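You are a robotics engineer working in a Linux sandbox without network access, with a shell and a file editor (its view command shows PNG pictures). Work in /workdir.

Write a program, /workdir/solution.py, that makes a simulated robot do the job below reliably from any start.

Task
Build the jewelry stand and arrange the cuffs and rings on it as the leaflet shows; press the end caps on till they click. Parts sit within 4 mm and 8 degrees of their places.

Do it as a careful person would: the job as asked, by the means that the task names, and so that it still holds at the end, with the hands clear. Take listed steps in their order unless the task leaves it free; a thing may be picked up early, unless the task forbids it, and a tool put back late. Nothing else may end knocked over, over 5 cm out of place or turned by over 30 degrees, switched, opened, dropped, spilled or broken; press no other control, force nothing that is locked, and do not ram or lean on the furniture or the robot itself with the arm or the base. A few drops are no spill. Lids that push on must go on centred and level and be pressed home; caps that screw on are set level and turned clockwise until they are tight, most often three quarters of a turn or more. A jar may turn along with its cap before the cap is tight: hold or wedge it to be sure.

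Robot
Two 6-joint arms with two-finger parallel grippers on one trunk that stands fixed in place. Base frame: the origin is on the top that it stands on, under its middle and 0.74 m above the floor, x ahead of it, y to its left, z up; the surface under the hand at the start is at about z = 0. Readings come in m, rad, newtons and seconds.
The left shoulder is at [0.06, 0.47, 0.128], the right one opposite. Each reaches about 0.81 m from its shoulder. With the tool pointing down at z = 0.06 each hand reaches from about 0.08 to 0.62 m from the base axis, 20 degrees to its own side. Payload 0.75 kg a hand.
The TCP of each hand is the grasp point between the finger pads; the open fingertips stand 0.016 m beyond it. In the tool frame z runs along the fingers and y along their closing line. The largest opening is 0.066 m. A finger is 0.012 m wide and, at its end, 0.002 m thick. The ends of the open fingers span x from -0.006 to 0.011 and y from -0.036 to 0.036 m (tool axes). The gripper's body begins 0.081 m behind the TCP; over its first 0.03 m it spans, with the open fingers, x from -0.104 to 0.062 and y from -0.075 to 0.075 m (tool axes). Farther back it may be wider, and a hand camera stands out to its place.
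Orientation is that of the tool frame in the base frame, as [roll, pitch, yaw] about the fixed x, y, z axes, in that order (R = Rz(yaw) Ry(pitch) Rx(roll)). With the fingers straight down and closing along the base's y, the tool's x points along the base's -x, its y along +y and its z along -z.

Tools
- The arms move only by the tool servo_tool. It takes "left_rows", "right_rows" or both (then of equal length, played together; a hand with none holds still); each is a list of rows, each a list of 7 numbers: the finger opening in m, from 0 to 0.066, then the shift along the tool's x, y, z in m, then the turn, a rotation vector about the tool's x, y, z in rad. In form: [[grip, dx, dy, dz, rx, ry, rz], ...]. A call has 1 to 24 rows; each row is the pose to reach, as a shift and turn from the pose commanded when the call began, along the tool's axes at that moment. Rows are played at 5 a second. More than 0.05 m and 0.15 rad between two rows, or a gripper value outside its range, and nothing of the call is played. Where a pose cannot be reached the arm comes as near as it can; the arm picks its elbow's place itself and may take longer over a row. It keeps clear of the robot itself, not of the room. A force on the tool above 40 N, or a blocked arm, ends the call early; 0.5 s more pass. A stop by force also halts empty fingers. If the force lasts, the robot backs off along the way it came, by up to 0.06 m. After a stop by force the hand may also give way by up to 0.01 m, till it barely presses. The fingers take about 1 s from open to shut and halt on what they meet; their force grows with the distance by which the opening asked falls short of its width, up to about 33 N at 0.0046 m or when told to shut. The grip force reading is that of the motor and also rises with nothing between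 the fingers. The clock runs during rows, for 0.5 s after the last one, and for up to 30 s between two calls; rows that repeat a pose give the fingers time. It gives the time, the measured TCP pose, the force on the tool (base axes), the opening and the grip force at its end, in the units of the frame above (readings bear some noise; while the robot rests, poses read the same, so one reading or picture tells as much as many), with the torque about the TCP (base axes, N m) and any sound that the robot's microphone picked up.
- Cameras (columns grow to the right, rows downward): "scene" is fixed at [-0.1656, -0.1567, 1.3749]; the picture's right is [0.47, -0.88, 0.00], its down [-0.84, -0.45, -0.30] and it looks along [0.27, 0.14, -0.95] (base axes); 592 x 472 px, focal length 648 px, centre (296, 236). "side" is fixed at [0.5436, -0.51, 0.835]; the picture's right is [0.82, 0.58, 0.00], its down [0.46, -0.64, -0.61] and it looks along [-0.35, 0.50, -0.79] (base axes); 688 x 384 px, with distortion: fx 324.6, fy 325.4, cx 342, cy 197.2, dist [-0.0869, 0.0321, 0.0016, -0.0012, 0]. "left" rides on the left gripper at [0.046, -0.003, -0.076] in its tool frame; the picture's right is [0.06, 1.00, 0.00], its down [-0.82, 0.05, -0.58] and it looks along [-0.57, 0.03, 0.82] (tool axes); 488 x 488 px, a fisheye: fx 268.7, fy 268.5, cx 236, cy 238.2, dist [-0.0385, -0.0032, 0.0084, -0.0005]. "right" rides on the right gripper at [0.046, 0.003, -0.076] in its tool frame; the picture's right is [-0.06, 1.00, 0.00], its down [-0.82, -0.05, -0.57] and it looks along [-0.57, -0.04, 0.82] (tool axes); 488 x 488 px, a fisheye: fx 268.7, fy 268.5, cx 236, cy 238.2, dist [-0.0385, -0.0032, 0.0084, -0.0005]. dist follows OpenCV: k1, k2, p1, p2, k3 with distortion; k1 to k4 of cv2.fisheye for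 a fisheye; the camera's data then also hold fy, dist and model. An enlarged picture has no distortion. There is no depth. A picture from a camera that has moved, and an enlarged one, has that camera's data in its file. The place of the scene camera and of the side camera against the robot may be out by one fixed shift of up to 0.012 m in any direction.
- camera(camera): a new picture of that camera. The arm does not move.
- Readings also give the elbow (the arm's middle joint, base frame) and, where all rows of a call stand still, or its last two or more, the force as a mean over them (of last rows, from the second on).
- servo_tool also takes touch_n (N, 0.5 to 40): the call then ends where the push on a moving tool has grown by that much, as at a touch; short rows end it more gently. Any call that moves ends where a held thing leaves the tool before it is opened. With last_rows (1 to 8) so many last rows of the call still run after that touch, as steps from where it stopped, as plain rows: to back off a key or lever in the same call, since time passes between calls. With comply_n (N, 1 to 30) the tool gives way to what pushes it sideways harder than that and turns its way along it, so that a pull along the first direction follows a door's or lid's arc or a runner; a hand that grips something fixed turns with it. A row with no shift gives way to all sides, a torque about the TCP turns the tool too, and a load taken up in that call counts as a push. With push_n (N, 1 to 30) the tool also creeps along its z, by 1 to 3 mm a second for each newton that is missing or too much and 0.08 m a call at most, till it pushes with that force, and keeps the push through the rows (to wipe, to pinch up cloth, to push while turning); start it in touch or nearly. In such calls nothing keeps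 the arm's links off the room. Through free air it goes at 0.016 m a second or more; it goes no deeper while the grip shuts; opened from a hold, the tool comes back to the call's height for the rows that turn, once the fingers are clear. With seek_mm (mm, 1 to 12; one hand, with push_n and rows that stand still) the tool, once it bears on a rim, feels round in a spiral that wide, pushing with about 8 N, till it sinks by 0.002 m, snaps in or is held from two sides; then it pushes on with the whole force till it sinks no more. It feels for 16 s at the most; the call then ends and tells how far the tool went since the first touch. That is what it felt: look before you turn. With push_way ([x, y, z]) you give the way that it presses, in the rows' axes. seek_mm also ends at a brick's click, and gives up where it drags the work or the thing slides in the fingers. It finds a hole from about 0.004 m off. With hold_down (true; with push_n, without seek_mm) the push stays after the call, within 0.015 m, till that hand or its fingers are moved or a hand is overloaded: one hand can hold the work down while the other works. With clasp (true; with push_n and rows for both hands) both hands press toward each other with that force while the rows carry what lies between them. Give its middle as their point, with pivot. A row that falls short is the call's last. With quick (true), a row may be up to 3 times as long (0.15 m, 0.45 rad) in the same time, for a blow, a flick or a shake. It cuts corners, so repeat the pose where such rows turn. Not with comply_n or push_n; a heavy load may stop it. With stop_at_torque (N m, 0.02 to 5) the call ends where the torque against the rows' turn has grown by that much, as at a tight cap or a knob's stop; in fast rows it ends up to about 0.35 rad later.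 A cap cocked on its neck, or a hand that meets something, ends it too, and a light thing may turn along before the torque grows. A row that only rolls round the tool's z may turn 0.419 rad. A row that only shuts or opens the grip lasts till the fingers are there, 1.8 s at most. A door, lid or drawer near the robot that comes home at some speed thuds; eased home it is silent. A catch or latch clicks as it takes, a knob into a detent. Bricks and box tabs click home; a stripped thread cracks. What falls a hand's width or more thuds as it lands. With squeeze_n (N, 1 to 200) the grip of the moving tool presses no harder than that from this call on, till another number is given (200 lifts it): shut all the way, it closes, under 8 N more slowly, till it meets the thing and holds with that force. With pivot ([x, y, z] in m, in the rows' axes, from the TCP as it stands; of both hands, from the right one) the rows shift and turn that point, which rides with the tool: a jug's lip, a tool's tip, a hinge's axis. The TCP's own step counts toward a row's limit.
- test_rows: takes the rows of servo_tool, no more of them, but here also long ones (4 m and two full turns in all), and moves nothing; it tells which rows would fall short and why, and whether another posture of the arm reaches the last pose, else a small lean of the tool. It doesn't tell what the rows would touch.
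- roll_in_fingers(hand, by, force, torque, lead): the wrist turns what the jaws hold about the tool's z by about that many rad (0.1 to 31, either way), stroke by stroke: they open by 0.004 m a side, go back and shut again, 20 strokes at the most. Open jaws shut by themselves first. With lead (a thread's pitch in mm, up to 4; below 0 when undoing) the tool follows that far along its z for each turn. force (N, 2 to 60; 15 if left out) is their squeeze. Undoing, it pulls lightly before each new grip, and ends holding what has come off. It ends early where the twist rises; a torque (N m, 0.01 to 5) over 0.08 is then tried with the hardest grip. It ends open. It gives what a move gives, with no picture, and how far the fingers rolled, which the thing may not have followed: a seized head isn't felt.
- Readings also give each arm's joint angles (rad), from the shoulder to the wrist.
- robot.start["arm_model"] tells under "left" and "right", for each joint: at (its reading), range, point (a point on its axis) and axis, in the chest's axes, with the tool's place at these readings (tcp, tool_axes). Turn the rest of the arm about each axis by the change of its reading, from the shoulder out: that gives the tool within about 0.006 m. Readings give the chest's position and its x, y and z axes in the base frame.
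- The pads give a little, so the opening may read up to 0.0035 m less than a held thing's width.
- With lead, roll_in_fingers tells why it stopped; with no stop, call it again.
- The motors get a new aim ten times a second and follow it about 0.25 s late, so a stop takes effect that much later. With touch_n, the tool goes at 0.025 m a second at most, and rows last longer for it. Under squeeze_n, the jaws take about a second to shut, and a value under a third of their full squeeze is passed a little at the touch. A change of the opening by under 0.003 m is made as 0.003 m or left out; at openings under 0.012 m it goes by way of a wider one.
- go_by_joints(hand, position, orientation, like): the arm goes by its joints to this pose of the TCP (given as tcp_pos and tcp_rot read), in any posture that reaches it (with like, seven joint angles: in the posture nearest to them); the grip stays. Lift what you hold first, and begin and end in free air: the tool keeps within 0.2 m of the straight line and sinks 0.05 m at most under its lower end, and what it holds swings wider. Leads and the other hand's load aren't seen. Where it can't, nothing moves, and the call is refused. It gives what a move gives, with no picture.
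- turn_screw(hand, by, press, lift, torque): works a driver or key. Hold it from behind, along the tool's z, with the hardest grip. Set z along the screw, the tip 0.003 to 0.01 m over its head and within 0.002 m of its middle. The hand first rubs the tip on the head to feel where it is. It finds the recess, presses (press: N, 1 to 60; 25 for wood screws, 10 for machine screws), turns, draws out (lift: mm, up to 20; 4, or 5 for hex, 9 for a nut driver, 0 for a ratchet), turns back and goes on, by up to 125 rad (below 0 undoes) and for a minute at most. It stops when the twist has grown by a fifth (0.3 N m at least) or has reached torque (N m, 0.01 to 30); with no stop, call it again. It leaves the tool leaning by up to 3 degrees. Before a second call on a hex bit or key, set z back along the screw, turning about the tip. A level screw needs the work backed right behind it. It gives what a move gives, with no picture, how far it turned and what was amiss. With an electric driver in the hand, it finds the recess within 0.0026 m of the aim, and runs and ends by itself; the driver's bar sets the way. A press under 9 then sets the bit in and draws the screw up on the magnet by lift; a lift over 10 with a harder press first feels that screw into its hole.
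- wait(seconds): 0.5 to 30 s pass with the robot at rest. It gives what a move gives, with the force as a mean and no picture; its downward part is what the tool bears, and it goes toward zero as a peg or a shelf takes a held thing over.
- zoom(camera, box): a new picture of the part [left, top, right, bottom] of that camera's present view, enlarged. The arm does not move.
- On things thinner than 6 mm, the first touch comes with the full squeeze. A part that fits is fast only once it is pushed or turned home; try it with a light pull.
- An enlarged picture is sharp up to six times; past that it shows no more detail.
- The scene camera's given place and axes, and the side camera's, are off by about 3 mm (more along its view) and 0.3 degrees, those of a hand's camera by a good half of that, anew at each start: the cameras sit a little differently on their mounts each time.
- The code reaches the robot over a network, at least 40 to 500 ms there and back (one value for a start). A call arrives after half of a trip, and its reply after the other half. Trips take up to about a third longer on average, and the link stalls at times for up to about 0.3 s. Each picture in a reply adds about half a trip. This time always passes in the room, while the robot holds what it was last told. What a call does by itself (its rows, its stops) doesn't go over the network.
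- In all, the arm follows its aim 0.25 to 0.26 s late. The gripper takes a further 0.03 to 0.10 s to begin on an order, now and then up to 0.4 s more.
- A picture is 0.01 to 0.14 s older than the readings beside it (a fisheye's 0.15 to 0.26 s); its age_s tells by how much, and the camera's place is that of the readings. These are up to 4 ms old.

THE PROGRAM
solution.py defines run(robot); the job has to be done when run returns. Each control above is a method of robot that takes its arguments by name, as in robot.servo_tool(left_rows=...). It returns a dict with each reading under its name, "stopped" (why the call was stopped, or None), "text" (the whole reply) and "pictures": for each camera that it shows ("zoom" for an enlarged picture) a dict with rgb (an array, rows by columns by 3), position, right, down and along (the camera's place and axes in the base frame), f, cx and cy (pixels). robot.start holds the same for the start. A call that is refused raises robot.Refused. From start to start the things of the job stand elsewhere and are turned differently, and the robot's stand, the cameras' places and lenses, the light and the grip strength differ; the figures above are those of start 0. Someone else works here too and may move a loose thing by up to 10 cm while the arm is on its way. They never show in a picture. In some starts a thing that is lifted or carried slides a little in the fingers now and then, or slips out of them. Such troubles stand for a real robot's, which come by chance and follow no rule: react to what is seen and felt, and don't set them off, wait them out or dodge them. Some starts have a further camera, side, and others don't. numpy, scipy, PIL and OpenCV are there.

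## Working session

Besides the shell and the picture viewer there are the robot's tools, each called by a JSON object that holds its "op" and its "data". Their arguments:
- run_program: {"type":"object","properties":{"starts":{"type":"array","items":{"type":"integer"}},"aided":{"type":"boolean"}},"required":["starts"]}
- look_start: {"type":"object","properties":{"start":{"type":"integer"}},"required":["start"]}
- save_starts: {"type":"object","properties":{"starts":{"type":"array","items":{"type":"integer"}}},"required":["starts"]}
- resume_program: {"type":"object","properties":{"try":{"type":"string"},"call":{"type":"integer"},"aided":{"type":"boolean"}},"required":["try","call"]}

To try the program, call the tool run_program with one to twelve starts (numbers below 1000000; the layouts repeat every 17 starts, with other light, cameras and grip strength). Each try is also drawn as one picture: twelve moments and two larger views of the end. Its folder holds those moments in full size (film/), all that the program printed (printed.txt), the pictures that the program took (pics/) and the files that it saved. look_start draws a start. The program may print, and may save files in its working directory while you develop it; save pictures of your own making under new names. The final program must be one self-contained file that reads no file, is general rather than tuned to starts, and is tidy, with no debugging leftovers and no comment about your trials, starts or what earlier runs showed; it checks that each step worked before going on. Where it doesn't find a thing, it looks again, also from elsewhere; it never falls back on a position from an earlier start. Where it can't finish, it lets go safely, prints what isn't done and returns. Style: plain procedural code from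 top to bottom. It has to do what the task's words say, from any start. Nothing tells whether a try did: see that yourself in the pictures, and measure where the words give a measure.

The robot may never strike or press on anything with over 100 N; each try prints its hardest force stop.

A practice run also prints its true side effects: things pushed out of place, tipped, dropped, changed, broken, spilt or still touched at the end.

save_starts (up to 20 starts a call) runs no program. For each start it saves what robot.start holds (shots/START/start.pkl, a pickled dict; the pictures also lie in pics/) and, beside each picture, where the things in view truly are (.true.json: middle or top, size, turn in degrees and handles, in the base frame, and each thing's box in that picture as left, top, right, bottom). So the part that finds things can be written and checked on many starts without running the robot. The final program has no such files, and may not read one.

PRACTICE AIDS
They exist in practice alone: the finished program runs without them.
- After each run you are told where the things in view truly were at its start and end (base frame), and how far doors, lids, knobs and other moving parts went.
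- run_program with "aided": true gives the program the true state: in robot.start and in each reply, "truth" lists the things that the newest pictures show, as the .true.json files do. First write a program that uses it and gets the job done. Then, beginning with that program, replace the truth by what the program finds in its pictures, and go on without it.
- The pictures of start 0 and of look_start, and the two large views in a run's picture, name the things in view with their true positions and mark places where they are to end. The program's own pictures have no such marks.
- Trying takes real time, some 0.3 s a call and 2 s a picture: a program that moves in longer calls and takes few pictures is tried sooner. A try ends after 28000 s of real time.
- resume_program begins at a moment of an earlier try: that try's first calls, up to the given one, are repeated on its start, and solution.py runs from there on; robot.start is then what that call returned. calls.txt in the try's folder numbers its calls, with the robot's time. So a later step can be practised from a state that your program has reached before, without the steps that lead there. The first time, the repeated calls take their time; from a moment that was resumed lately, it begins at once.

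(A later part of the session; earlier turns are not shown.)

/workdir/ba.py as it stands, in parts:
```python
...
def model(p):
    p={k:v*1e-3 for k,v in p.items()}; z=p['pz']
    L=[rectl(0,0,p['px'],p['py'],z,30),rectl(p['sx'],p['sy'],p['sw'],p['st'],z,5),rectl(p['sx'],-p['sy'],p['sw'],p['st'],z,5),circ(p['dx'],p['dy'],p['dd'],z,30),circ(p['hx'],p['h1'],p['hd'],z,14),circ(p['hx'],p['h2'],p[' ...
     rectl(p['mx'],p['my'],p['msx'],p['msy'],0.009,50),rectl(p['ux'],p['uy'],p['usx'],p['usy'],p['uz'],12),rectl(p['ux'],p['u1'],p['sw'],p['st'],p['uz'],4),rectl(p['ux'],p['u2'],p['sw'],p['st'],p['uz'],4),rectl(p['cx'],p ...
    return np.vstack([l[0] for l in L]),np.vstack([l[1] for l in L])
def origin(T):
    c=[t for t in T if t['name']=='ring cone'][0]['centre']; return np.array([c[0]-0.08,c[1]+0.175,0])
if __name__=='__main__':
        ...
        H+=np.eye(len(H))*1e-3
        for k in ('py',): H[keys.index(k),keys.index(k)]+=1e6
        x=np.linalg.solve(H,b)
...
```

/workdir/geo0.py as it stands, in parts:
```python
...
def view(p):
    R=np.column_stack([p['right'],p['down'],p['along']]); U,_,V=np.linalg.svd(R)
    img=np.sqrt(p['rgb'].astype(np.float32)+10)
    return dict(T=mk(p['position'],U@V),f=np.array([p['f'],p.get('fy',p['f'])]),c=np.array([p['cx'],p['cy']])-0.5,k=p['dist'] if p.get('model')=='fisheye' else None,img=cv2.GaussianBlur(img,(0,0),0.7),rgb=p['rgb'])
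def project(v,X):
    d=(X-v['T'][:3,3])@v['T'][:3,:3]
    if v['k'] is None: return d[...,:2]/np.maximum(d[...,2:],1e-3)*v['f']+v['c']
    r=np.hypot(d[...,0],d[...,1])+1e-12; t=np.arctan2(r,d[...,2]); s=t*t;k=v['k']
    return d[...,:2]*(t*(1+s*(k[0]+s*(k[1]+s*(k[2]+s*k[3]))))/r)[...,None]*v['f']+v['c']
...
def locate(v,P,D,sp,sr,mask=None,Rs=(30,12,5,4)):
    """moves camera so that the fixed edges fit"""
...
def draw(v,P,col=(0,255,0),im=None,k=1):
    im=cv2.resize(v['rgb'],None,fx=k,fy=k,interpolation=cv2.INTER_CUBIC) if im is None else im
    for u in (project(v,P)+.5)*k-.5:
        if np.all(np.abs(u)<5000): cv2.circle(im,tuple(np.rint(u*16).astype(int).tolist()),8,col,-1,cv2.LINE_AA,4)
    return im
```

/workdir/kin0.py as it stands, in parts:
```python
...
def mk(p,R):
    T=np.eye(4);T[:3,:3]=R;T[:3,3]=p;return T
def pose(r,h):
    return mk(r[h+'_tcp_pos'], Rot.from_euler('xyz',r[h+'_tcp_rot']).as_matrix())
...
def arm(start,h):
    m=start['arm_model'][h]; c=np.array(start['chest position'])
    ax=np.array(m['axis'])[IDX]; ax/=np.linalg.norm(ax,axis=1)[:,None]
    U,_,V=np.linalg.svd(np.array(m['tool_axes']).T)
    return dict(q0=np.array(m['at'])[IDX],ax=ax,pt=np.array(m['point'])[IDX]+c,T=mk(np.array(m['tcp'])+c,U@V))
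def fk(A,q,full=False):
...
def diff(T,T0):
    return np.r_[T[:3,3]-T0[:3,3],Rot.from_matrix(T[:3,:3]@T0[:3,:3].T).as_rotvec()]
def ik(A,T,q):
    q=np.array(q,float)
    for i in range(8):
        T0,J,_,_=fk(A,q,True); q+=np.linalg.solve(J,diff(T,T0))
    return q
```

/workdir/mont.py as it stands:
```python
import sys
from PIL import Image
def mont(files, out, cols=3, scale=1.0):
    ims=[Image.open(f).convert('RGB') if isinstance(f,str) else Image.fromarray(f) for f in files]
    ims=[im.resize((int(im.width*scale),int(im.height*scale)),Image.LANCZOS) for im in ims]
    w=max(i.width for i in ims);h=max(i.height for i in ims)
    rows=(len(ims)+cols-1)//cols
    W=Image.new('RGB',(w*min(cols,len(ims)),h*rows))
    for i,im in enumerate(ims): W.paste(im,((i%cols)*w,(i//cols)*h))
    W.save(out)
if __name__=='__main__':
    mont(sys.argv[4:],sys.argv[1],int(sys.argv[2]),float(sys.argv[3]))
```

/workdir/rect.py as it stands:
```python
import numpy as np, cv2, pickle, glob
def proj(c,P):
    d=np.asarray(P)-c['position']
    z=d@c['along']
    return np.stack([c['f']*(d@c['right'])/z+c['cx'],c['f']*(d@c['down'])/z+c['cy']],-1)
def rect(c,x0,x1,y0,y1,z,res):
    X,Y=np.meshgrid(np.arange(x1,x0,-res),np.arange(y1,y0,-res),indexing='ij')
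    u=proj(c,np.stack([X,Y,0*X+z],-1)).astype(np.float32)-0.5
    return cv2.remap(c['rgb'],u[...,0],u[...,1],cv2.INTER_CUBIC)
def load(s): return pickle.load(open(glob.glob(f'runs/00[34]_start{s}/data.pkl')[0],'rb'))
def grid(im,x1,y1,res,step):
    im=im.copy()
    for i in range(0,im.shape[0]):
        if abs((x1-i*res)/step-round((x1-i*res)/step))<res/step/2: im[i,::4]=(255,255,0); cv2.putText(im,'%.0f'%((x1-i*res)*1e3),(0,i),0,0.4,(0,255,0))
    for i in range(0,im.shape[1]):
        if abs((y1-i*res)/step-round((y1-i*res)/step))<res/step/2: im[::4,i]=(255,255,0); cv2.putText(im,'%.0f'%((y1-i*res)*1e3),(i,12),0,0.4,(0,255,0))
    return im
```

View /workdir/v/m.png

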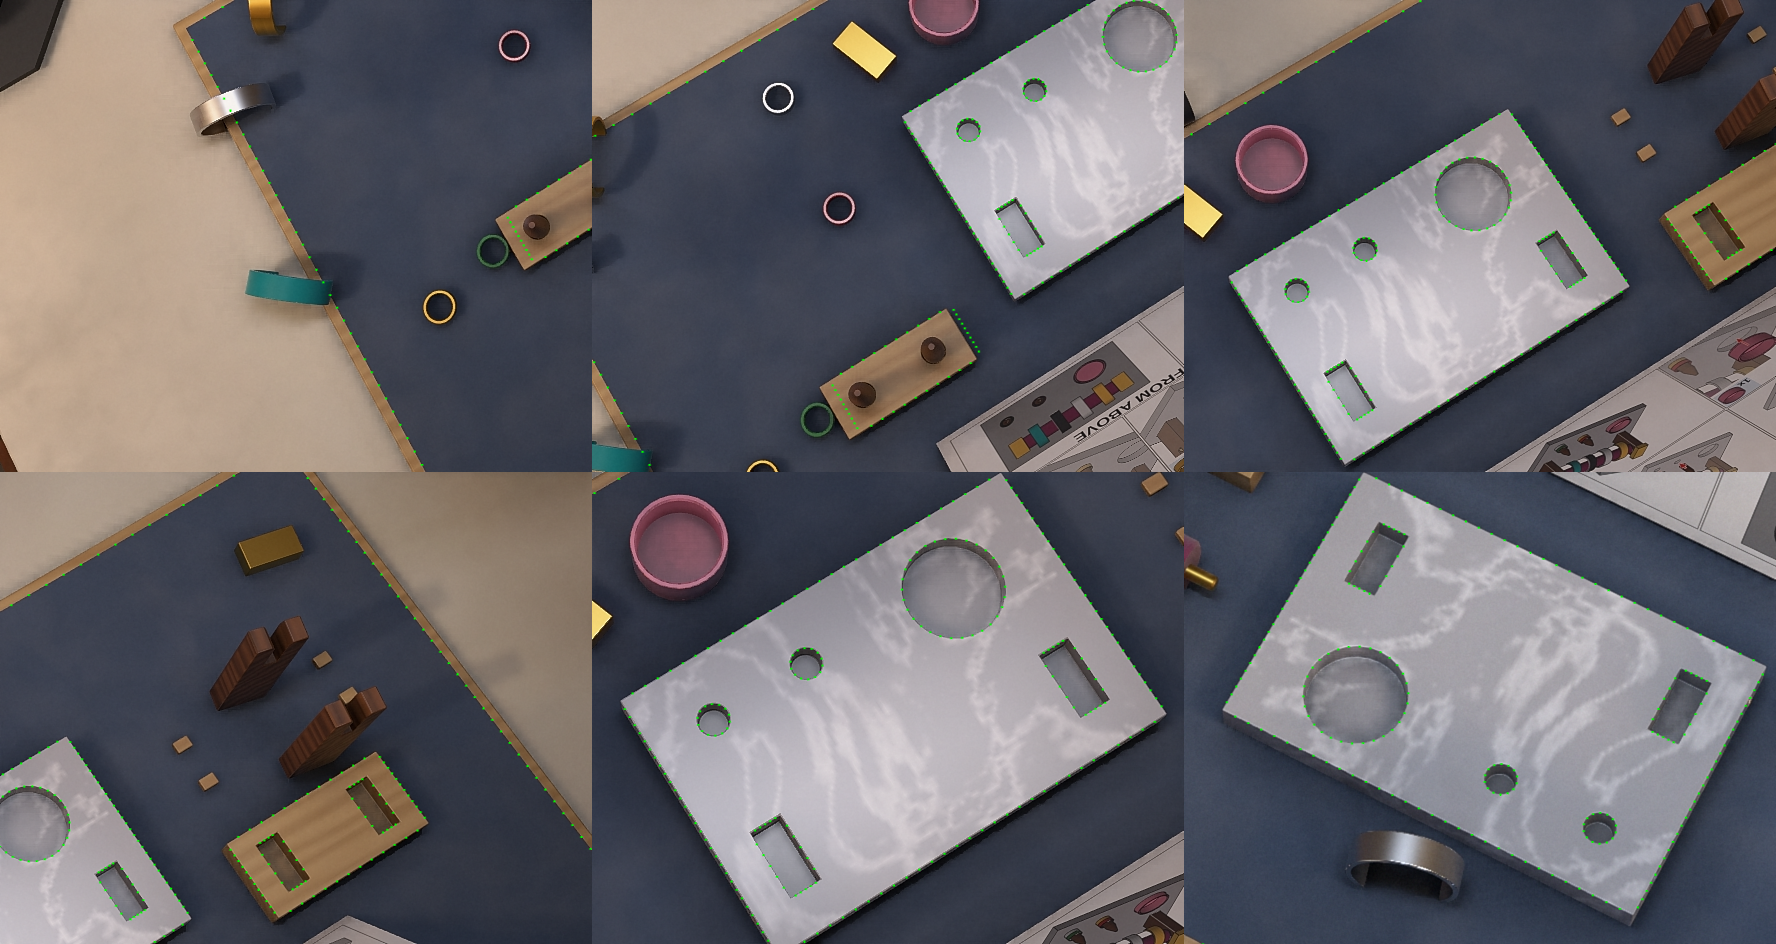

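```bash
cd /workdir; sed -i "s/^par=dict.*/par=dict(px=150,py=230,pz=29,sx=35,sy=86,sw=37.6,st=17.6,dx=-36,dy=60,dd=52.6,hx=-42,h1=-25,h2=-80,hd=16.2,mx=72.5,my=0,msx=509,msy=764,mz=9,/; s/^ ux=80.*/ ux=75,uy=227.5,usx=60,usy=125,uz=27,u1=190,u2=265,cx=75,cy=-207.5,csx=40,csy=100,cz=27)/; s/p\['msy'\],0.009/p['msy'],p['mz']/; s/c\[0\]-0.08,c\[1\]+0.175/c[0]-0.075,c[1]+0.18/; s/for k in ('py',)/for k in ('py','pz')/" ba.py; python3 ba.py | sed -n 7,8p; cat > cal0.py <<'EOF'
from ba import *
import sys
par=pickle.load(open('ba.pkl','rb'))[0]
P,D=model(par)
def mask(v,u):
    g=cv2.dilate((cv2.GaussianBlur(v['rgb'],(0,0),1.5).max(2)<42).astype(np.uint8),np.ones((9,9)))
    i=np.clip(np.rint(u).astype(int),0,487); return g[i[:,1],i[:,0]]==0
for run in sys.argv[1:]:
    d=pickle.load(open(f'runs/{run}/data.pkl','rb')); O=origin(d['start']['truth'])
    out=[];ims=[]
    for e in d['log']:
        if not e['pics']: continue
        for p in e['pics']:
            v=view(p); v['T'][:3,3]-=O
            best=max([locate(v,P,D,0.008,0.05,mask,Rs=(40,14,5,4)) for _ in range(2)],key=lambda v:v['q'])
            h=e['h']; T=pose(e['r'],h); T[:3,3]-=O
            Tt=best['T']@np.linalg.inv(v['T'])@T
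            q=np.array(e['r'][h+'_joint angles'])[IDX]
            E=diff(Tt,T)
            if run==sys.argv[1]: print(h[0],e['tag'],'z' if v['k'] is None else 'f','q%.2f n%d'%(best['q'],best['n']),(E*1e3).round(1),'tool',(T[:3,:3].T@E[3:]*1e3).round(1),q)
            Tt[:3,3]+=O;T[:3,3]+=O
            out.append(dict(h=h,tag=e['tag'],q=q,T=T,Tt=Tt,good=best['q'],zoom=v['k'] is None)); ims.append(draw(best,P))
    pickle.dump(out,open(f'runs/{run}/cal.pkl','wb'))
mont(ims[:24:4],'v/m.png',3)
EOF
python3 cal0.py 005_start0 005_start4 005_start8 | cut -c1-150
```

```text
6 0.18831205215382987 17278.45959369745
{'px': 149.96, 'py': 230.0, 'pz': 29.0, 'sx': 34.96, 'sy': 85.99, 'sw': 37.64, 'st': 17.62, 'dx': -36.08, 'dy': 59.95, 'dd': 52.66, 'hx': -42.05, 'h1': -25.05, 'h2': -80.03, 'hd': 16.27, 'mx': 72.44, 'my': 0.16, 'msx': 509.03, 'msy': 764.26, 'mz': 8.7, 'ux': 74.98, 'uy': 227.5, 'usx': 60.0, 'usy': 124.97, 'uz': 27.17, 'u1': 189.95, 'u2': 264.99, 'cx': 74.99, 'cy': -207.59, 'csx': 39.95, 'csy': 99.9, 'cz': 27.02}
l view f q0.87 n243 [ -8.1  -9.7   0.9 -97.5  -3.3  52.4] tool [-84.7 -50.  -50.9] [ 0.88  0.33  1.32  0.    1.52 -1.71]
l view z q0.39 n123 [ -9.3   8.4   6.9 -95.8 -24.8  50.7] tool [-94.6 -30.9 -49.7] [ 0.88  0.33  1.32  0.    1.52 -1.71]
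l view f q0.85 n211 [ -7.2  -8.6   1.4 -85.5 -12.9  63.3] tool [-83.1 -52.9 -42.2] [ 0.8   0.57  1.02  0.19  1.67 -1.61]
l view f q0.89 n230 [ -9.6  -9.1  -3.1 -97.4  -3.6  40.9] tool [-55.1 -82.3 -37. ] [ 0.96  0.59  0.92 -0.12  1.85 -1.28]
l view f q0.91 n156 [ -8.9  -9.5   1.4 -98.    3.3  50.7] tool [-40.1 -90.8 -48.3] [ 0.96  0.55  1.02 -0.    1.62 -1.08]
l view f q0.83 n317 [  -9.1   -9.6   -2.5 -101.5    3.    30.1] tool [-14.5 -96.8 -40.3] [ 1.02  0.41  1.1  -0.24  1.79 -0.86]
l view z q0.93 n184 [  -9.8   -8.8   -3.  -104.4    0.3   29.3] tool [-17.9 -98.9 -40.6] [ 1.02  0.41  1.1  -0.24  1.79 -0.86]
l view f q0.29 n253 [ 13.2 -46.2  16.2  87.7  50.8 -85.1] tool [38.1 86.5 92.7] [ 1.04  0.84  0.33 -0.12  2.19 -0.69]
l view f q0.81 n323 [-15.1   0.2 -14.3 -66.3  20.3  53.4] tool [ 26.2 -64.  -53.6] [ 0.89  0.27  1.35 -0.01  1.53 -0.6 ]
l view f q0.81 n365 [ -12.3   -9.4   -5.5 -103.8   16.9   22.8] tool [ 54.3 -81.7 -44.1] [ 1.22  0.57  1.07 -0.42  1.75 -0.1 ]
l view f q0.37 n329 [ -2.9 -52.4  -0.4  50.9 -48.8   4.9] tool [-62.8  22.7 -23.3] [ 0.95  0.86  0.32  0.06  2.22 -0.14]
l view z q0.29 n170 [  23.    19.   -17.5 -201.5  101.9   58.2] tool [ 188.  -138.     0.5] [ 0.95  0.86  0.32  0.06  2.22 -0.14]
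l view f q0.83 n342 [-18.7   6.6 -21.9 -52.4  35.5  46.9] tool [ 59.8 -18.4 -47.8] [ 1.01  0.45  1.03 -0.04  1.66  0.08]
l view f q0.77 n296 [ -9.4 -10.   -1.5 -94.7  -3.8  54.3] tool [ 78.5 -64.  -40.9] [0.98 0.45 1.2  0.01 1.73 0.25]
l view f q0.71 n309 [ -1.2  -6.6   4.9 -73.8 -17.5  83.4] tool [ 54.7 -81.1 -56.2] [0.64 0.2  1.55 0.4  1.38 0.02]
l view f q0.79 n311 [  -9.3   -9.6    1.8 -100.5    2.1   45.2] tool [ 94.3 -30.3 -48.3] [ 1.    0.29  1.29 -0.04  1.58  0.65]
l view z q0.90 n191 [  -9.8   -9.8    1.3 -101.    -0.1   46. ] tool [ 94.  -32.6 -49.2] [ 1.    0.29  1.29 -0.04  1.58  0.65]
l view f q0.80 n292 [  -8.6   -9.6    5.8 -102.9   18.8   43.4] tool [ 92.2  -5.4 -65.4] [ 1.03  0.03  1.63 -0.09  1.24  0.89]
l view f q0.74 n327 [ -6.7  -8.4   6.7 -93.6  -1.3  66.7] tool [ 92.1 -18.1 -66.2] [0.92 0.18 1.52 0.16 1.2  0.9 ]
l view f q0.76 n326 [ -9.   -8.6   1.4 -99.2  -0.2  44.2] tool [ 94.8  22.6 -47.9] [ 0.98  0.36  1.16 -0.05  1.63  1.2 ]
l view f q0.79 n340 [ -10.6   -6.9   -0.1 -101.9   18.3   22.3] tool [ 78.6  59.3 -39. ] [ 1.19  0.72  0.59 -0.26  1.9   1.52]
l view z q0.84 n245 [-11.4  -7.6  -1.1 -99.7  13.4  22.1] tool [ 78.5  53.9 -39.2] [ 1.19  0.72  0.59 -0.26  1.9   1.52]
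l view f q0.79 n339 [ -3.8  -7.5   6.6 -78.1   0.5  82.6] tool [ 90.1  31.5 -61.8] [0.87 0.27 1.51 0.39 1.24 1.37]
l view f q0.78 n363 [-11.7  -8.2   2.4 -98.8  13.9  42.1] tool [ 57.6  80.2 -44.5] [ 1.13  0.7   0.75 -0.04  1.71  1.91]
l view f q0.79 n405 [ -11.8   -8.5    3.4 -104.1   26.1   32.8] tool [ 31.3  89.3 -60.4] [ 1.17  0.41  1.19 -0.24  1.42  2.16]
l view f q0.28 n370 [ -13.7    1.1  -15.3 -127.2  -28.3   66.7] tool [ 61.2 106.3 -80. ] [ 1.07  0.87  0.36 -0.17  2.05  2.17]
l view z q0.34 n229 [  -6.6   25.5   22.4 -182.   -30.5   26.2] tool [ 92.5 155.5 -44.8] [ 1.07  0.87  0.36 -0.17  2.05  2.17]
l view f q0.49 n185 [-13.4  12.7 -24.8 -13.2  68.4  62.5] tool [-66.4  26.2 -60.6] [ 1.04  0.36  1.31 -0.05  1.48  2.39]
l step0 f q0.76 n203 [  -8.5   -8.7    1.  -101.2   -1.2   50.1] tool [ 99.4  -3.6 -53.6] [ 0.96  0.51  1.12 -0.05  1.52  0.93]
l step0 f q0.77 n215 [ -8.3  -8.8   0.9 -99.4  -0.3  48.6] tool [ 97.6  -2.6 -52. ] [ 0.96  0.53  1.09 -0.05  1.53  0.92]
l step0 f q0.78 n210 [  -8.3   -8.9    1.4 -100.6   -2.1   49.8] tool [ 98.8  -4.3 -53.1] [ 0.95  0.53  1.1  -0.05  1.52  0.92]
l step0 f q0.79 n195 [ -8.   -9.4   1.4 -98.9  -0.2  50.7] tool [ 97.5  -1.6 -53.3] [ 0.96  0.53  1.13 -0.05  1.51  0.93]
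l step0 f q0.75 n169 [ -8.1  -9.4   1.5 -97.8   1.8  51.1] tool [ 96.5   0.5 -53.6] [ 0.97  0.51  1.15 -0.05  1.5   0.94]
l step0 f q0.74 n187 [ -8.5  -9.6   1.4 -98.4   2.4  51.1] tool [ 97.1   1.2 -53.4] [ 0.98  0.5   1.18 -0.05  1.49  0.95]
l step0 f q0.75 n189 [ -7.9  -9.2   1.2 -98.7   3.7  50.7] tool [ 97.4   2.3 -53.2] [ 0.98  0.5   1.17 -0.05  1.5   0.95]
l step0 f q0.78 n189 [  -8.3   -8.9    1.4 -100.6    0.8   50.7] tool [ 98.9  -1.4 -53.9] [ 0.98  0.5   1.15 -0.05  1.5   0.94]
l step1 f q0.78 n196 [  -8.1   -8.8    1.3 -100.1    0.2   50.8] tool [ 98.4  -2.  -54. ] [ 0.97  0.5   1.15 -0.05  1.5   0.93]
l step1 f q0.78 n196 [ -8.   -9.1   1.2 -98.9   0.8  50.7] tool [ 97.6  -1.  -53.2] [ 0.96  0.49  1.19 -0.05  1.49  0.92]
l step1 f q0.79 n199 [  -8.2   -9.     1.  -100.    -0.8   50.4] tool [ 98.5  -2.8 -53.3] [ 0.96  0.49  1.18 -0.05  1.49  0.92]
l step1 f q0.76 n195 [  -8.3   -8.8    1.1 -101.    -1.9   50.2] tool [ 99.2  -3.8 -53.4] [ 0.96  0.5   1.15 -0.05  1.51  0.93]
l step1 f q0.75 n199 [  -8.4   -8.8    0.7 -101.    -0.9   49.4] tool [ 99.2  -2.7 -52.9] [ 0.97  0.52  1.11 -0.05  1.52  0.93]
l step1 f q0.78 n189 [ -8.7  -9.3   1.2 -99.1  -0.7  49.9] tool [ 97.4  -2.6 -53.1] [ 0.98  0.54  1.08 -0.05  1.53  0.94]
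l step1 f q0.79 n179 [ -8.5  -9.5   1.3 -98.1   0.3  50.7] tool [ 96.6  -1.3 -53.5] [ 0.98  0.54  1.1  -0.05  1.52  0.94]
l step1 f q0.76 n176 [ -8.1  -9.    1.1 -98.7   3.   50.8] tool [ 97.5   1.3 -53.2] [ 0.98  0.53  1.13 -0.05  1.51  0.94]
l step2 f q0.79 n188 [ -7.9  -9.    1.  -99.    2.   50.7] tool [ 98.1   0.9 -52.5] [ 0.97  0.52  1.13 -0.05  1.53  0.94]
l step2 f q0.77 n195 [ -8.3  -8.8   0.9 -99.8  -0.6  50.3] tool [ 98.8  -1.8 -52.3] [ 0.97  0.52  1.11 -0.05  1.55  0.94]
l step2 f q0.76 n196 [  -8.4   -9.     1.4 -100.4   -0.1   50. ] tool [ 99.   -1.9 -52.7] [ 0.97  0.52  1.11 -0.05  1.53  0.94]
l step2 f q0.79 n176 [ -8.3  -9.2   1.2 -99.1   0.4  50.8] tool [ 97.4  -1.5 -53.9] [ 0.97  0.52  1.13 -0.05  1.51  0.94]
l step2 f q0.77 n175 [ -8.   -9.2   1.2 -98.4   2.5  51. ] tool [ 96.7   0.6 -54.2] [ 0.97  0.52  1.14 -0.05  1.49  0.94]
l step2 f q0.77 n180 [ -9.   -9.5   0.9 -97.6  -4.6  53.1] tool [ 95.5  -6.5 -56.5] [ 0.97  0.52  1.16 -0.05  1.47  0.94]
l step2 f q0.75 n171 [ -8.8  -9.4   0.9 -97.3  -4.1  53.2] tool [ 95.8  -5.4 -55.8] [ 0.97  0.52  1.16 -0.05  1.49  0.93]
l step2 f q0.77 n171 [ -8.   -8.7   1.1 -98.3   2.   50.8] tool [ 97.    0.5 -53.3] [ 0.97  0.52  1.14 -0.05  1.51  0.93]
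r view f q0.87 n236 [  4.4  -9.6  -2.4 -41.   37.9  28.2] tool [ 51.8 -20.3 -28.7] [1.08 0.83 0.29 0.   2.05 2.19]
r view z q0.91 n163 [  4.3  -8.3   2.  -26.8  24.4  25.8] tool [ 33.4 -13.5 -26.1] [1.08 0.83 0.29 0.   2.05 2.19]
r view f q0.87 n251 [  5.   -8.9   2.2 -25.   29.4  27.8] tool [ 36.8  -9.7 -28.5] [ 1.09  0.84  0.27 -0.01  2.07  2.19]
r view f q0.90 n282 [  4.5  -5.1   2.9 -11.1  23.6  36.9] tool [ 39.7   4.5 -21.3] [0.75 0.5  1.07 0.48 1.59 1.64]
r view f q0.82 n306 [  4.4  -5.7   1.7 -22.4  24.9  32.4] tool [ 40.9   7.4 -21. ] [0.92 0.22 1.46 0.28 1.31 1.59]
r view f q0.86 n361 [  5.1 -10.3  -1.1 -29.5  30.7  33.1] tool [ 46.3  12.5 -24.7] [0.94 0.81 0.28 0.21 2.04 1.55]
r view z q0.92 n174 [  3.3  -9.9   0.5 -24.6  19.3  32.2] tool [ 36.4   5.1 -25.8] [0.94 0.81 0.28 0.21 2.04 1.55]
r view f q0.82 n432 [  3.5  -5.1   1.5 -14.1  17.5  36.5] tool [ 29.7  23.8 -19.7] [0.76 0.28 1.41 0.54 1.28 0.98]
r view f q0.80 n383 [  3.6  -6.1   1.5 -21.5  21.5  31.4] tool [ 29.   25.1 -21.1] [0.88 0.1  1.6  0.29 1.3  0.97]
r view f q0.75 n333 [  2.4  -5.2  -0.1 -19.5  15.2  33.2] tool [ 19.6  30.6 -19.8] [0.83 0.06 1.81 0.49 0.92 0.58]
r view f q0.79 n382 [  2.2  -4.9  -0.1 -10.9  10.   35.5] tool [  7.3  32.5 -19.2] [0.82 0.01 1.93 0.75 0.85 0.21]
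r view z q0.86 n335 [  2.4  -4.7  -0.6 -11.1  11.2  35.9] tool [  7.2  33.7 -18.7] [0.82 0.01 1.93 0.75 0.85 0.21]
r view f q0.73 n291 [  4.5  -5.6   1.7 -20.8  21.9  31.7] tool [  9.8  37.  -21.3] [0.81 0.07 1.57 0.3  1.37 0.35]
r view f q0.82 n380 [  6.3  -5.6   3.6 -13.7  21.8  34.4] tool [  4.1  36.3 -22.7] [0.8  0.59 0.86 0.41 1.85 0.22]
r view f q0.79 n376 [  4.8  -5.5   2.  -23.8  23.1  26.8] tool [ -1.2  36.  -22.7] [0.83 0.24 1.33 0.11 1.52 0.03]
r view f q0.82 n412 [  4.   -5.4   1.5 -17.5  19.5  30.8] tool [-11.4  32.2 -21.6] [ 0.79  0.19  1.55  0.3   1.3  -0.28]
r view z q0.92 n231 [  4.3  -5.5   1.2 -17.2  20.4  31.2] tool [-12.3  32.5 -21.7] [ 0.79  0.19  1.55  0.3   1.3  -0.28]
r view f q0.82 n403 [  6.   -7.2  -0.3 -31.5  14.8  21.3] tool [ -8.  34. -21.] [ 1.05  0.1   1.64 -0.    1.03 -0.09]
r view f q0.82 n380 [  4.2  -5.    0.3 -13.5  14.1  33.5] tool [-24.7  21.7 -20.5] [ 0.82  0.1   1.75  0.5   1.01 -0.76]
r view f q0.85 n385 [  4.9  -5.4   1.7 -18.2  18.2  31.2] tool [-25.8  21.9 -22.3] [ 0.84  0.22  1.41  0.29  1.38 -0.75]
r view f q0.80 n236 [ 3.3 -3.8  1.5 -4.3 12.9 33.9] tool [-30.    5.1 -20.1] [ 0.67  0.22  1.65  0.64  1.16 -1.31]
r view z q0.82 n206 [ 3.6 -3.3  1.4 -5.5 13.  34.5] tool [-30.6   6.3 -20.4] [ 0.67  0.22  1.65  0.64  1.16 -1.31]
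r view f q0.72 n248 [  3.7  -4.2   1.  -16.   20.   28.8] tool [-30.7   6.7 -22.3] [ 0.76  0.17  1.65  0.23  1.2  -1.25]
r view f q0.84 n252 [  3.9  -4.3   2.4 -15.5  15.9  31. ] tool [-30.2   3.  -23. ] [ 0.72  0.34  1.21  0.3   1.49 -1.43]
r view f q0.83 n336 [ 3.5 -3.6  2.2 -8.4 12.8 33.8] tool [-29.2  -7.6 -21.5] [ 0.7   0.29  1.48  0.54  1.26 -1.77]
r view f q0.77 n226 [  3.5  -7.8  -6.1 -41.   46.1  32.9] tool [-68.1  -8.9 -13.6] [ 0.79  0.84  0.41  0.34  2.04 -1.57]
r view z q0.85 n137 [  5.5  -6.1   2.  -13.2  19.4  32.4] tool [-31.4  -3.8 -24.5] [ 0.79  0.84  0.41  0.34  2.04 -1.57]
r view f q0.86 n339 [  3.7  -3.6   1.1 -14.2  15.8  32.4] tool [-28.  -16.9 -20.6] [ 0.78  0.16  1.63  0.43  1.07 -1.99]
r step0 f q0.78 n336 [  2.1  -4.8   0.4 -19.   15.9  33.9] tool [ 20.1  29.8 -21.7] [0.81 0.24 1.63 0.44 1.   0.6 ]
r step0 f q0.80 n319 [  2.4  -5.2   0.3 -18.2  15.3  32.5] tool [ 19.3  28.6 -20.8] [0.79 0.25 1.61 0.44 1.   0.59]
r step0 f q0.76 n344 [  2.4  -5.3   0.2 -18.6  15.4  32.6] tool [ 19.6  28.8 -20.8] [0.79 0.25 1.61 0.44 1.   0.6 ]
r step0 f q0.75 n345 [  2.8  -5.4   0.5 -18.8  18.7  32.8] tool [ 19.9  31.6 -19.6] [0.8  0.25 1.63 0.44 0.99 0.6 ]
r step0 f q0.77 n323 [  3.   -5.5   0.6 -19.1  19.5  32.6] tool [ 20.1  32.3 -19. ] [0.81 0.23 1.65 0.44 0.98 0.61]
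r step0 f q0.70 n335 [  2.5  -5.7   0.5 -19.2  16.3  32.1] tool [ 20.3  29.2 -20. ] [0.83 0.22 1.67 0.44 0.97 0.62]
r step0 f q0.71 n332 [  2.9  -5.4   0.6 -19.2  18.7  32.7] tool [ 20.4  31.5 -19.4] [0.83 0.22 1.67 0.44 0.98 0.62]
r step0 f q0.75 n341 [  2.9  -5.5   0.7 -19.6  17.7  32.6] tool [ 20.5  30.8 -19.8] [0.81 0.22 1.65 0.44 0.99 0.61]
r step1 f q0.76 n345 [  2.5  -5.3   0.4 -19.3  15.9  32.8] tool [ 20.3  29.3 -20.8] [0.81 0.23 1.62 0.43 1.   0.62]
r step1 f q0.66 n340 [  4.7  -5.4   0.4 -18.8  29.7  32.8] tool [ 19.7  41.4 -14.4] [0.82 0.24 1.6  0.43 1.   0.63]
r step1 f q0.77 n336 [  2.6  -5.6   0.3 -19.5  15.5  32.5] tool [ 20.4  28.8 -20.7] [0.82 0.24 1.6  0.43 1.   0.63]
r step1 f q0.79 n322 [  2.8  -5.3   0.4 -19.3  18.4  32.7] tool [ 20.3  31.4 -19.6] [0.81 0.24 1.63 0.43 0.99 0.61]
r step1 f q0.73 n337 [  2.7  -5.2   0.6 -18.9  20.1  32.8] tool [ 20.   32.9 -18.9] [0.81 0.24 1.65 0.44 0.98 0.59]
r step1 f q0.73 n336 [  2.4  -5.2   0.3 -18.2  15.5  31.9] tool [ 19.4  28.4 -20.2] [0.79 0.23 1.68 0.45 0.97 0.58]
r step1 f q0.77 n308 [  2.3  -5.3   0.3 -17.8  16.2  32.2] tool [ 19.1  28.9 -20.2] [0.79 0.23 1.68 0.45 0.98 0.58]
r step1 f q0.77 n341 [  2.7  -5.2   0.5 -19.2  18.1  32.6] tool [ 20.3  31.  -19.6] [0.81 0.23 1.65 0.44 0.99 0.6 ]
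r step2 f q0.75 n342 [  2.8  -5.2   0.4 -18.4  17.5  32.8] tool [ 19.6  30.5 -20.1] [0.81 0.23 1.65 0.44 1.   0.6 ]
r step2 f q0.73 n341 [  2.6  -5.4   0.2 -18.6  17.1  33.2] tool [ 20.   30.2 -20.7] [0.8  0.22 1.64 0.43 1.02 0.61]
r step2 f q0.75 n348 [  2.8  -5.4   0.4 -19.2  17.   32.6] tool [ 20.2  30.1 -20.1] [0.8  0.22 1.64 0.43 1.01 0.61]
r step2 f q0.78 n341 [  2.5  -5.5   0.2 -19.4  16.2  32.5] tool [ 20.3  29.5 -20.4] [0.8  0.22 1.64 0.43 0.99 0.61]
r step2 f q0.76 n347 [  2.8  -5.3   0.2 -19.4  18.   32.7] tool [ 20.2  31.1 -19.7] [0.81 0.24 1.64 0.44 0.98 0.61]
r step2 f q0.74 n346 [  2.9  -5.6   0.2 -19.3  18.9  32.7] tool [ 20.1  32.1 -19.3] [0.81 0.24 1.64 0.44 0.96 0.61]
r step2 f q0.73 n337 [  3.1  -5.4   0.5 -19.1  19.6  32.4] tool [ 20.1  32.4 -18.7] [0.81 0.24 1.64 0.44 0.97 0.61]
r step2 f q0.72 n337 [  3.1  -5.3   0.5 -18.9  20.1  33. ] tool [ 20.1  32.9 -19.1] [0.81 0.24 1.64 0.44 0.99 0.61]
```

```bash
cd /workdir; cat > cal1.py <<'EOF'
from kin0 import *
import pickle
from scipy.optimize import least_squares
np.set_printoptions(precision=1,suppress=True,linewidth=200)
def gtorque(A,q):
    T,J,ax,pt=fk(A,q,True)
    wr=pt[4]; ms=[(0.8,(pt[1]+pt[2])/2,2),(0.7,(pt[2]+wr)/2,3),(0.8,wr+T[:3,:3]@[-0.01,0,0.08],6)]
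    t=np.zeros(6)
    for m,c,n in ms: t[:n]+=(np.cross(c-pt[:n],[0,0,-9.81*m])*ax[:n]).sum(1)
    return t
for run in ['005_start0','005_start4','005_start8']:
    st=pickle.load(open(f'runs/{run}/data.pkl','rb'))['start']
    C=pickle.load(open(f'runs/{run}/cal.pkl','rb'))
    for h in('left','right'):
        A=arm(st,h); S=[c for c in C if c['h']==h and c['good']>0.65 and (c['tag']=='view' )]
        for c in S: c['qq']=ik(A,c['T'],c['q']); c['g']=gtorque(A,c['qq'])
        for mode in (0,1,2):
            def res(x):
                r=[]
                for c in S:
                    q=c['qq']+x[:6]+(mode>=1)*x[12:18]*c['g']
                    T=fk(A,q)@mk(x[6:9],Rot.from_rotvec(x[9:12]).as_matrix())
                    if mode==2: T=mk(x[18:21],Rot.from_rotvec(x[21:24]).as_matrix())@T
                    r.append(diff(c['Tt'],T)/[.0005,.0005,.0005,.002,.002,.002])
                return np.r_[np.concatenate(r),x/np.array([.1]*6+[.002]*3+[.004]*3+[.03]*6+[.005]*3+[.005]*3)]
            o=least_squares(res,np.zeros(24),loss='soft_l1'); r=res(o.x)[:-24].reshape(-1,6)*[.5,.5,.5,2,2,2]
            print(run,h,mode,len(S),'off',o.x[:6]*1e3,'cam',o.x[6:12]*1e3,'comp',o.x[12:18]*1e3,'base',o.x[18:]*1e3 if mode==2 else '','med',np.median(np.abs(r),0)*1.48)
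        if run=='005_start4' and h=='left':
            for c,x in zip(S,r): print('     ',c['zoom'],x,(c['q']*57.3).round(),c['g'])
EOF
python3 cal1.py
```

```text
005_start0 left 0 21 off [  2.7 -48.7  56.4  57.5 -85.   50.8] cam [-0.1 -0.7  4.5  1.5 -2.4 -0.1] comp [0. 0. 0. 0. 0. 0.] base  med [2.2 2.3 2.6 2.8 4.7 4.1]
005_start0 left 1 21 off [  4.9 -69.6 126.1  52.3 -76.8  54.1] cam [-1.  -0.4  6.5  4.1 -4.5 -0.1] comp [  0.    3.  -22.2  51.   37.5 -36.2] base  med [1.6 1.7 0.6 8.2 3.1 2.6]
005_start0 left 2 21 off [-11.9   2.7 -22.7  46.1 -66.5  33.9] cam [-0.8  0.3  1.1  0.9 -2.4 -0.1] comp [ 0.  -0.6  0.8  5.8  9.  -0.2] base [-18.6   6.3   0.2   1.4  13.9   2.9] med [0.5 0.4 0.3 1.  2.6 1.7]
005_start0 right 0 28 off [-14.5  20.2 -20.8   6.2  40.5 -35.9] cam [-0.6 -1.3 -4.4  3.   1.3 -0.1] comp [0. 0. 0. 0. 0. 0.] base  med [1.1 0.8 1.1 3.  2.8 1.3]
005_start0 right 1 28 off [-14.2  32.7  18.7   4.8  38.9 -36.5] cam [-0.4 -1.2 -4.8  2.7  1.8 -0.1] comp [ -0.   -2.1 -11.4  -6.7   2.5  28.6] base  med [1.  0.8 0.6 3.2 2.8 0.9]
005_start0 right 2 28 off [ -4.8  -3.7  47.3   6.6  34.3 -26.2] cam [-0.2 -0.9 -0.9  3.1  0.6 -0. ] comp [  0.   -0.9 -14.6  -0.5   7.5  14.5] base [  5.9  -2.7  -2.5 -10.2   8.1   1.7] med [0.4 0.8 0.5 1.6 2.4 0.8]
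005_start4 left 0 28 off [-34.  -11.1   8.8  59.6  19.5 -15.1] cam [-2.2  1.4  1.2  2.5  6.7  0. ] comp [0. 0. 0. 0. 0. 0.] base  med [0.6 0.4 0.4 3.5 5.3 1.2]
005_start4 left 1 28 off [-34.   -8.5  23.7  59.5  19.5 -15. ] cam [-2.2  1.4  1.2  2.7  6.6  0. ] comp [ 0.  -0.4 -4.4  3.3  7.4  0.1] base  med [0.6 0.4 0.4 3.5 5.8 1.4]
005_start4 left 2 28 off [-17.8  -7.3  16.5  57.2  19.    2.5] cam [-2.1  0.8  0.6  2.6  5.6 -0. ] comp [ 0.  -0.2 -2.6  1.7  2.2 -1.1] base [ 5.7  3.8  1.8 -2.9  4.2 -1.6] med [0.4 0.3 0.3 1.4 2.  1.4]
      False [ 0.2 -0.1 -0.  -0.2  1.3 -0.8] [ 59.  21.  72.  -0.  88. -89.] [ 0.   6.4  3.4 -0.1 -0.   0. ]
      True [-0.1  0.7 -0.9 -5.1  1.6  1.1] [ 59.  21.  72.  -0.  88. -89.] [ 0.   6.4  3.4 -0.1 -0.   0. ]
      False [-0.3  0.  -0.1  0.3 -1.3  0.9] [ 53.  34.  56.  12.  95. -85.] [ 0.   7.4  3.3 -0.2 -0.1  0. ]
      False [ 0.2 -0.1  0.1 -0.4  0.6 -1.2] [ 63.  39.  43.  -5. 111. -66.] [ 0.   7.7  3.2 -0.  -0.1  0. ]
      False [ 0.5  0.1 -0.4  1.   2.6  0.1] [ 63.  36.  51.  -0.  95. -54.] [ 0.   7.6  3.4 -0.1  0.   0. ]
      False [ 0.1 -0.2  0.   0.3 -0.2  0.4] [ 66.  29.  54. -13. 108. -42.] [ 0.   7.   3.3  0.1 -0.1 -0. ]
      True [-0.2  0.8 -0.3 -3.4 -0.8 -0.2] [ 66.  29.  54. -13. 108. -42.] [ 0.   7.   3.3  0.1 -0.1 -0. ]
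      False [ 0.5  0.1 -0.3  4.1 -0.4 -1.3] [ 67.  48.  17.  -9. 126. -37.] [ 0.   7.9  3.   0.  -0.1  0. ]
      False [-0.1 -0.2  0.1 -0.5  0.4  1.5] [ 58.  16.  77.  -3.  88. -31.] [ 0.   6.1  3.4 -0.   0.1 -0. ]
      False [-0.  -0.3  0.2  1.1  0.9  0.6] [ 76.  34.  60. -25. 102.  -4.] [ 0.   7.3  3.3  0.3 -0.1 -0. ]
      False [ 0.3 -0.1 -0.   2.7  0.3  1.1] [ 60.  49.  18.   4. 126.  -5.] [ 0.   8.   3.  -0.  -0.1  0. ]
      True [-0.7  0.4 -0.1 -0.3 -4.  -0.4] [ 60.  49.  18.   4. 126.  -5.] [ 0.   8.   3.  -0.  -0.1  0. ]
      False [ 0.4 -0.6  0.2  0.9  3.5  1.7] [64. 28. 56. -3. 97.  8.] [ 0.   7.1  3.4  0.   0.1 -0. ]
      False [ 0.  -0.2  0.2  0.9 -1.3  1.1] [ 63.  27.  67.   0. 100.  18.] [ 0.   6.9  3.3  0.  -0.1 -0. ]
      False [ 0.1 -0.   0.2  0.3  1.6  1.6] [43.  9. 91. 23. 77.  5.] [ 0.   5.4  3.4 -0.2  0.1  0. ]
      False [ 1.   0.   0.2  0.5  5.  -0.7] [64. 16. 73. -3. 91. 41.] [ 0.   6.1  3.4  0.1  0.1 -0. ]
      True [-0.8 -0.  -0.4 -0.5 -3.3 -0.2] [64. 16. 73. -3. 91. 41.] [ 0.   6.1  3.4  0.1  0.1 -0. ]
      False [ 0.3 -0.1  0.2  0.5  1.4 -0.4] [67.  2. 92. -7. 72. 55.] [0.  4.9 3.6 0.1 0.2 0. ]
      False [ -2.7  -0.6  -1.    1.3 -14.    1.6] [59. 10. 86.  8. 69. 55.] [ 0.   5.6  3.6 -0.   0.2  0. ]
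      False [ 0.1  0.4  0.3 -1.5  0.7 -0.9] [63. 21. 65. -3. 95. 72.] [ 0.   6.4  3.4  0.1  0.  -0. ]
      False [-1.1  0.3  0.2 -1.2 -5.6 -0.4] [ 74.  45.  27. -16. 113.  89.] [ 0.   7.9  3.1  0.2 -0.  -0. ]
      True [-0.8 -0.3 -0.4  0.7 -5.3  1.1] [ 74.  45.  27. -16. 113.  89.] [ 0.   7.9  3.1  0.2 -0.  -0. ]
      False [-0.5  0.1 -0.3 -1.2 -3.6 -1.2] [57. 15. 86. 21. 70. 82.] [ 0.   6.   3.4 -0.1  0.1  0. ]
      False [ 0.8 -0.3  0.7  1.7  5.3 -0.9] [ 70.  43.  38.  -3. 101. 112.] [ 0.   7.9  3.3  0.1 -0.   0. ]
      False [ 0.1  0.1  0.5 -1.   1.2 -1.1] [ 74.  25.  65. -15.  83. 127.] [0.  6.8 3.4 0.2 0.  0. ]
      False [ 0.   0.4  0.7 -1.9 -0.  -1.1] [ 67.  51.  14. -10. 121. 126.] [ 0.   8.   3.   0.1 -0.1  0. ]
      True [-0.1 -0.1 -0.2  1.4 -1.9 -0.7] [ 67.  51.  14. -10. 121. 126.] [ 0.   8.   3.   0.1 -0.1  0. ]
      False [ 0.1  0.3  0.2 -2.8  0.5 -0.9] [ 66.  23.  73.  -3.  85. 140.] [ 0.   6.5  3.3  0.1 -0.1  0. ]
005_start4 right 0 27 off [ 19.  -13.2  13.5  -5.2 -53.   40.6] cam [-0.6  0.8  1.3  3.3  3.1  0.1] comp [0. 0. 0. 0. 0. 0.] base  med [0.8 0.8 0.5 2.9 3.8 1.8]
005_start4 right 1 27 off [ 18.7 -11.4 -44.8  -3.3 -50.7  40.9] cam [-0.7  0.9  1.6  3.4  1.8  0.1] comp [ 0.  -0.4 16.7 17.7 -4.8  8.1] base  med [0.8 0.9 0.7 2.5 2.9 1.5]
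005_start4 right 2 27 off [  4.5   8.7 -73.1  -3.8 -48.1  24.2] cam [-0.7  0.4  0.1  1.7  2.5  0. ] comp [ 0.  -1.1 20.8  7.5 -7.1  4.2] base [-8.2  1.3  1.9  1.5  2.1 -2.1] med [0.4 0.9 0.9 1.9 3.1 1. ]
005_start8 left 0 27 off [-17.9 -18.6  22.4  65.9 -25.7 -60.4] cam [ 1.9  2.2 -2.2 -0.2  0.2  0.1] comp [0. 0. 0. 0. 0. 0.] base  med [0.6 0.8 0.9 2.8 3.3 2. ]
005_start8 left 1 27 off [-17.8 -29.8 -77.7  65.2 -20.3 -60. ] cam [ 1.5  2.1 -1.5  0.3 -1.9  0.1] comp [  0.    1.6  28.3  19.1 -17.6 -31.5] base  med [0.7 1.  0.9 3.9 2.2 1.8]
005_start8 left 2 27 off [ -19.9   -8.8 -124.3   61.7  -22.1  -64.2] cam [ 1.2  2.4 -1.8  0.4 -1.   0.1] comp [ -0.    1.4  37.1  11.8 -19.4 -23. ] base [-4.4  1.5  5.6 -4.   2.9  1.8] med [0.6 0.3 0.9 2.5 2.7 1.8]
005_start8 right 0 27 off [ 12.6  -8.2   3.7 -14.  -17.9  70.4] cam [ 1.6  1.5  0.2 -0.3  1.5  0.1] comp [0. 0. 0. 0. 0. 0.] base  med [0.5 0.4 1.  2.  2.6 2.1]
005_start8 right 1 27 off [ 12.2  -8.9  15.2 -11.9 -17.3  70.5] cam [ 1.4  1.5  0.8 -0.5  0.1  0.1] comp [-0.  -0.  -3.6 18.5 11.   3.6] base  med [0.3 0.4 0.8 2.2 2.7 1.4]
005_start8 right 2 27 off [  6.4  -5.3   3.4 -19.5 -17.3  62.8] cam [ 1.4  1.1 -0.6 -0.3  0.2  0.1] comp [-0.  -0.5 -1.6 10.5  4.1 18.2] base [-5.8  2.4  1.3  0.5 10.6 -1.7] med [0.3 0.5 0.5 1.8 2.  1.2]
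```

```bash
cd /workdir; cat > solution.py <<'EOF'
import numpy as np, pickle, time, os
from scipy.spatial.transform import Rotation as Rot

def proj(c,P):
    d=np.asarray(P)-c['position']
    z=d@c['along']
    return np.stack([c['f']*(d@c['right'])/z+c['cx'],c['f']*(d@c['down'])/z+c['cy']],-1)
def run(robot):
    log=[]
    c=robot.start['pictures']['scene']
    def zoom(P,half):
        u=proj(c,P); dist=(np.array(P)-c['position'])@c['along']
        hw=half*c['f']/dist; hh=hw*472/592
        u[0]=np.clip(u[0],hw+.01,592-hw-.01); u[1]=np.clip(u[1],hh+.01,472-hh-.01)
        return robot.zoom(camera='scene',box=[float(b) for b in [u[0]-hw,u[1]-hh,u[0]+hw,u[1]+hh]])['pictures']['zoom']
    def joints(h,p,R):
        robot.go_by_joints(hand=h,position=list(p),orientation=list(Rot.from_matrix(R).as_euler('xyz')))
        return robot.wait(seconds=1.0)
    DOWN=np.diag([-1.,1,-1])
    joints('left',[0.28,0.47,0.33],DOWN)
    P=np.array([0.56,0.0,0.27])
    ray=P-[0.02,0.05,0]-c['position']; ray/=np.linalg.norm(ray)
    z=np.array([0.7,0.7,0]); z-=ray*(z@ray); z/=np.linalg.norm(z)
    for a in (0,np.pi/2,np.pi,-np.pi/2):
        R=np.column_stack([ray,np.cross(z,ray),z])@Rot.from_rotvec([0,0,a]).as_matrix()
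        try: r=joints('right',P,R)
        except robot.Refused as e: print(a,e); continue
        for g in (0.066,0.0):
            r=robot.servo_tool(right_rows=[[g,0,0,0,0,0,0]]*3)
            log.append(dict(a=a,r=r,pics=[zoom(P-z*0.04,0.11),zoom(P-z*0.14,0.22)]))
    joints('right',[0.25,-0.5,0.1],DOWN)
    for g in (0.066,0.05,0.036,0.022,0.012,0.0):
        r=robot.servo_tool(right_rows=[[g,0,0,0,0,0,0]]*3)
        log.append(dict(a=None,r=r,pics=[robot.camera(camera='right')['pictures']['right'],robot.zoom(camera='right',box=[116,118,356,358])['pictures']['zoom']]))
    pickle.dump(dict(log=log,start=robot.start),open('data.pkl','wb'))
EOF
```

```text
(no output)
```

{"op": "run_program", "data": {"starts": [1]}}

```text
start 1: the program ran to its end; ended at 19 s after 26 calls; force stops 0; side effects: none; picture: runs/006_start1/film.png
truly, at the start (base frame, m): walnut upright middle [0.349, 0.213, 0.064], turned -122.0 degrees; walnut upright middle [0.28, 0.272, 0.027], turned 10.0 degrees; velvet bar middle [0.346, 0.354, 0.025], turned 159.0 degrees; gold cuff middle [0.318, -0.344, 0.033], turned 30.0 degrees; silver cuff middle [0.177, -0.214, 0.033], turned 162.0 degrees; black cuff middle [0.135, -0.065, 0.028], turned -109.0 degrees; teal cuff middle [0.134, -0.003, 0.028], turned 106.0 degrees; ring cone middle [0.4, -0.17, 0.047], turned -90.0 degrees; ring cone middle [0.4, -0.225, 0.047], turned -90.0 degrees; gold ring middle [0.02, -0.205, 0.005], turned -98.0 degrees; red ring middle [0.248, -0.162, 0.014], turned 28.0 degrees; silver ring middle [0.082, 0.099, 0.005], turned 54.0 degrees; green ring middle [0.17, -0.368, 0.014], turned -62.0 degrees; pink earring dish middle [0.103, -0.154, 0.013], turned 128.0 degrees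; brass end cap middle [0.146, 0.262, 0.016], turned 21.0 degrees; brass end cap middle [0.174, 0.333, 0.016], turned 68.0 degrees
truly, at the end (base frame, m): walnut upright middle [0.349, 0.213, 0.064], turned -122.0 degrees; walnut upright middle [0.28, 0.272, 0.027], turned 10.0 degrees; velvet bar middle [0.346, 0.354, 0.025], turned 159.0 degrees; gold cuff middle [0.318, -0.344, 0.033], turned 30.0 degrees; silver cuff middle [0.177, -0.214, 0.033], turned 162.0 degrees; black cuff middle [0.135, -0.065, 0.028], turned -109.0 degrees; teal cuff middle [0.134, -0.003, 0.028], turned 106.0 degrees; ring cone middle [0.4, -0.17, 0.047], turned -90.0 degrees; ring cone middle [0.4, -0.225, 0.047], turned -90.0 degrees; gold ring middle [0.02, -0.205, 0.005], turned -98.0 degrees; red ring middle [0.248, -0.162, 0.014], turned 28.0 degrees; silver ring middle [0.082, 0.099, 0.005], turned 54.0 degrees; green ring middle [0.17, -0.368, 0.014], turned -62.0 degrees; pink earring dish middle [0.103, -0.154, 0.013], turned 128.0 degrees; brass end cap middle [0.146, 0.262, 0.016], turned 21.0 degrees; brass end cap middle [0.174, 0.333, 0.016], turned 68.0 degrees
0 it found no way there; nothing moved
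1.5707963267948966 it found no way there; nothing moved
3.141592653589793 it found no way there; nothing moved
-1.5707963267948966 it found no way there; nothing moved
```

```bash
cd /workdir; cat > g1.py <<'EOF'
from geo0 import *
from mont import mont
import pickle
d=pickle.load(open('runs/006_start1/data.pkl','rb'))
ims=[]
def plane(v,T,ax,z0,z1,w,res,step):
    Z,W=np.meshgrid(np.arange(z0,z1,res),np.arange(-w,w,res))
    X=np.zeros(Z.shape+(3,)); X[...,2]=Z; X[...,ax]=W
    u=project(v,X@T[:3,:3].T+T[:3,3]).astype(np.float32)
    im=cv2.remap((255*(v['rgb']/255)**0.6).astype(np.uint8),u[...,0],u[...,1],cv2.INTER_CUBIC)
    for k in np.arange(np.ceil(z0/step),z1/step): i=int((k*step-z0)/res); im[::5,i]=(255,255,0); cv2.putText(im,'%d'%round(k*step*1e3),(i,12),0,0.4,(255,0,0))
    for k in np.arange(np.ceil(-w/step),w/step): i=int((k*step+w)/res); im[i,::5]=(255,255,0); cv2.putText(im,'%d'%round(k*step*1e3),(0,i),0,0.4,(255,0,0))
    return im
for e in d['log']:
    print(e['a'],e['r']['right_opening'],e['r']['right_grip_force'])
    if e['a'] is None: continue
    T=pose(e['r'],'right'); ax=1 if e['a'] in(0,np.pi) else 0
    ims.append([plane(view(e['pics'][0]),T,ax,-0.12,0.04,0.08,0.0003,0.02),plane(view(e['pics'][1]),T,ax,-0.3,0.03,0.13,0.0006,0.05)])
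mont([ims[0][0],ims[1][0],ims[2][0],ims[0][1],ims[4][0],ims[2][1]],'v/m.png',3)
mont([(255*(e['pics'][0]['rgb']/255)**0.6).astype(np.uint8) for e in d['log'] if e['a'] is None],'v/m2.png',3)
EOF
python3 g1.py
```

```text
None 0.066 0.0
None 0.05 0.1
None 0.036 0.1
None 0.022 0.0
None 0.012 0.1
None 0.0 20.7Traceback (most recent call last):
  File "/workdir/g1.py", line 19, in <module>
    mont([ims[0][0],ims[1][0],ims[2][0],ims[0][1],ims[4][0],ims[2][1]],'v/m.png',3)
          ~~~^^^
IndexError: list index out of range
```

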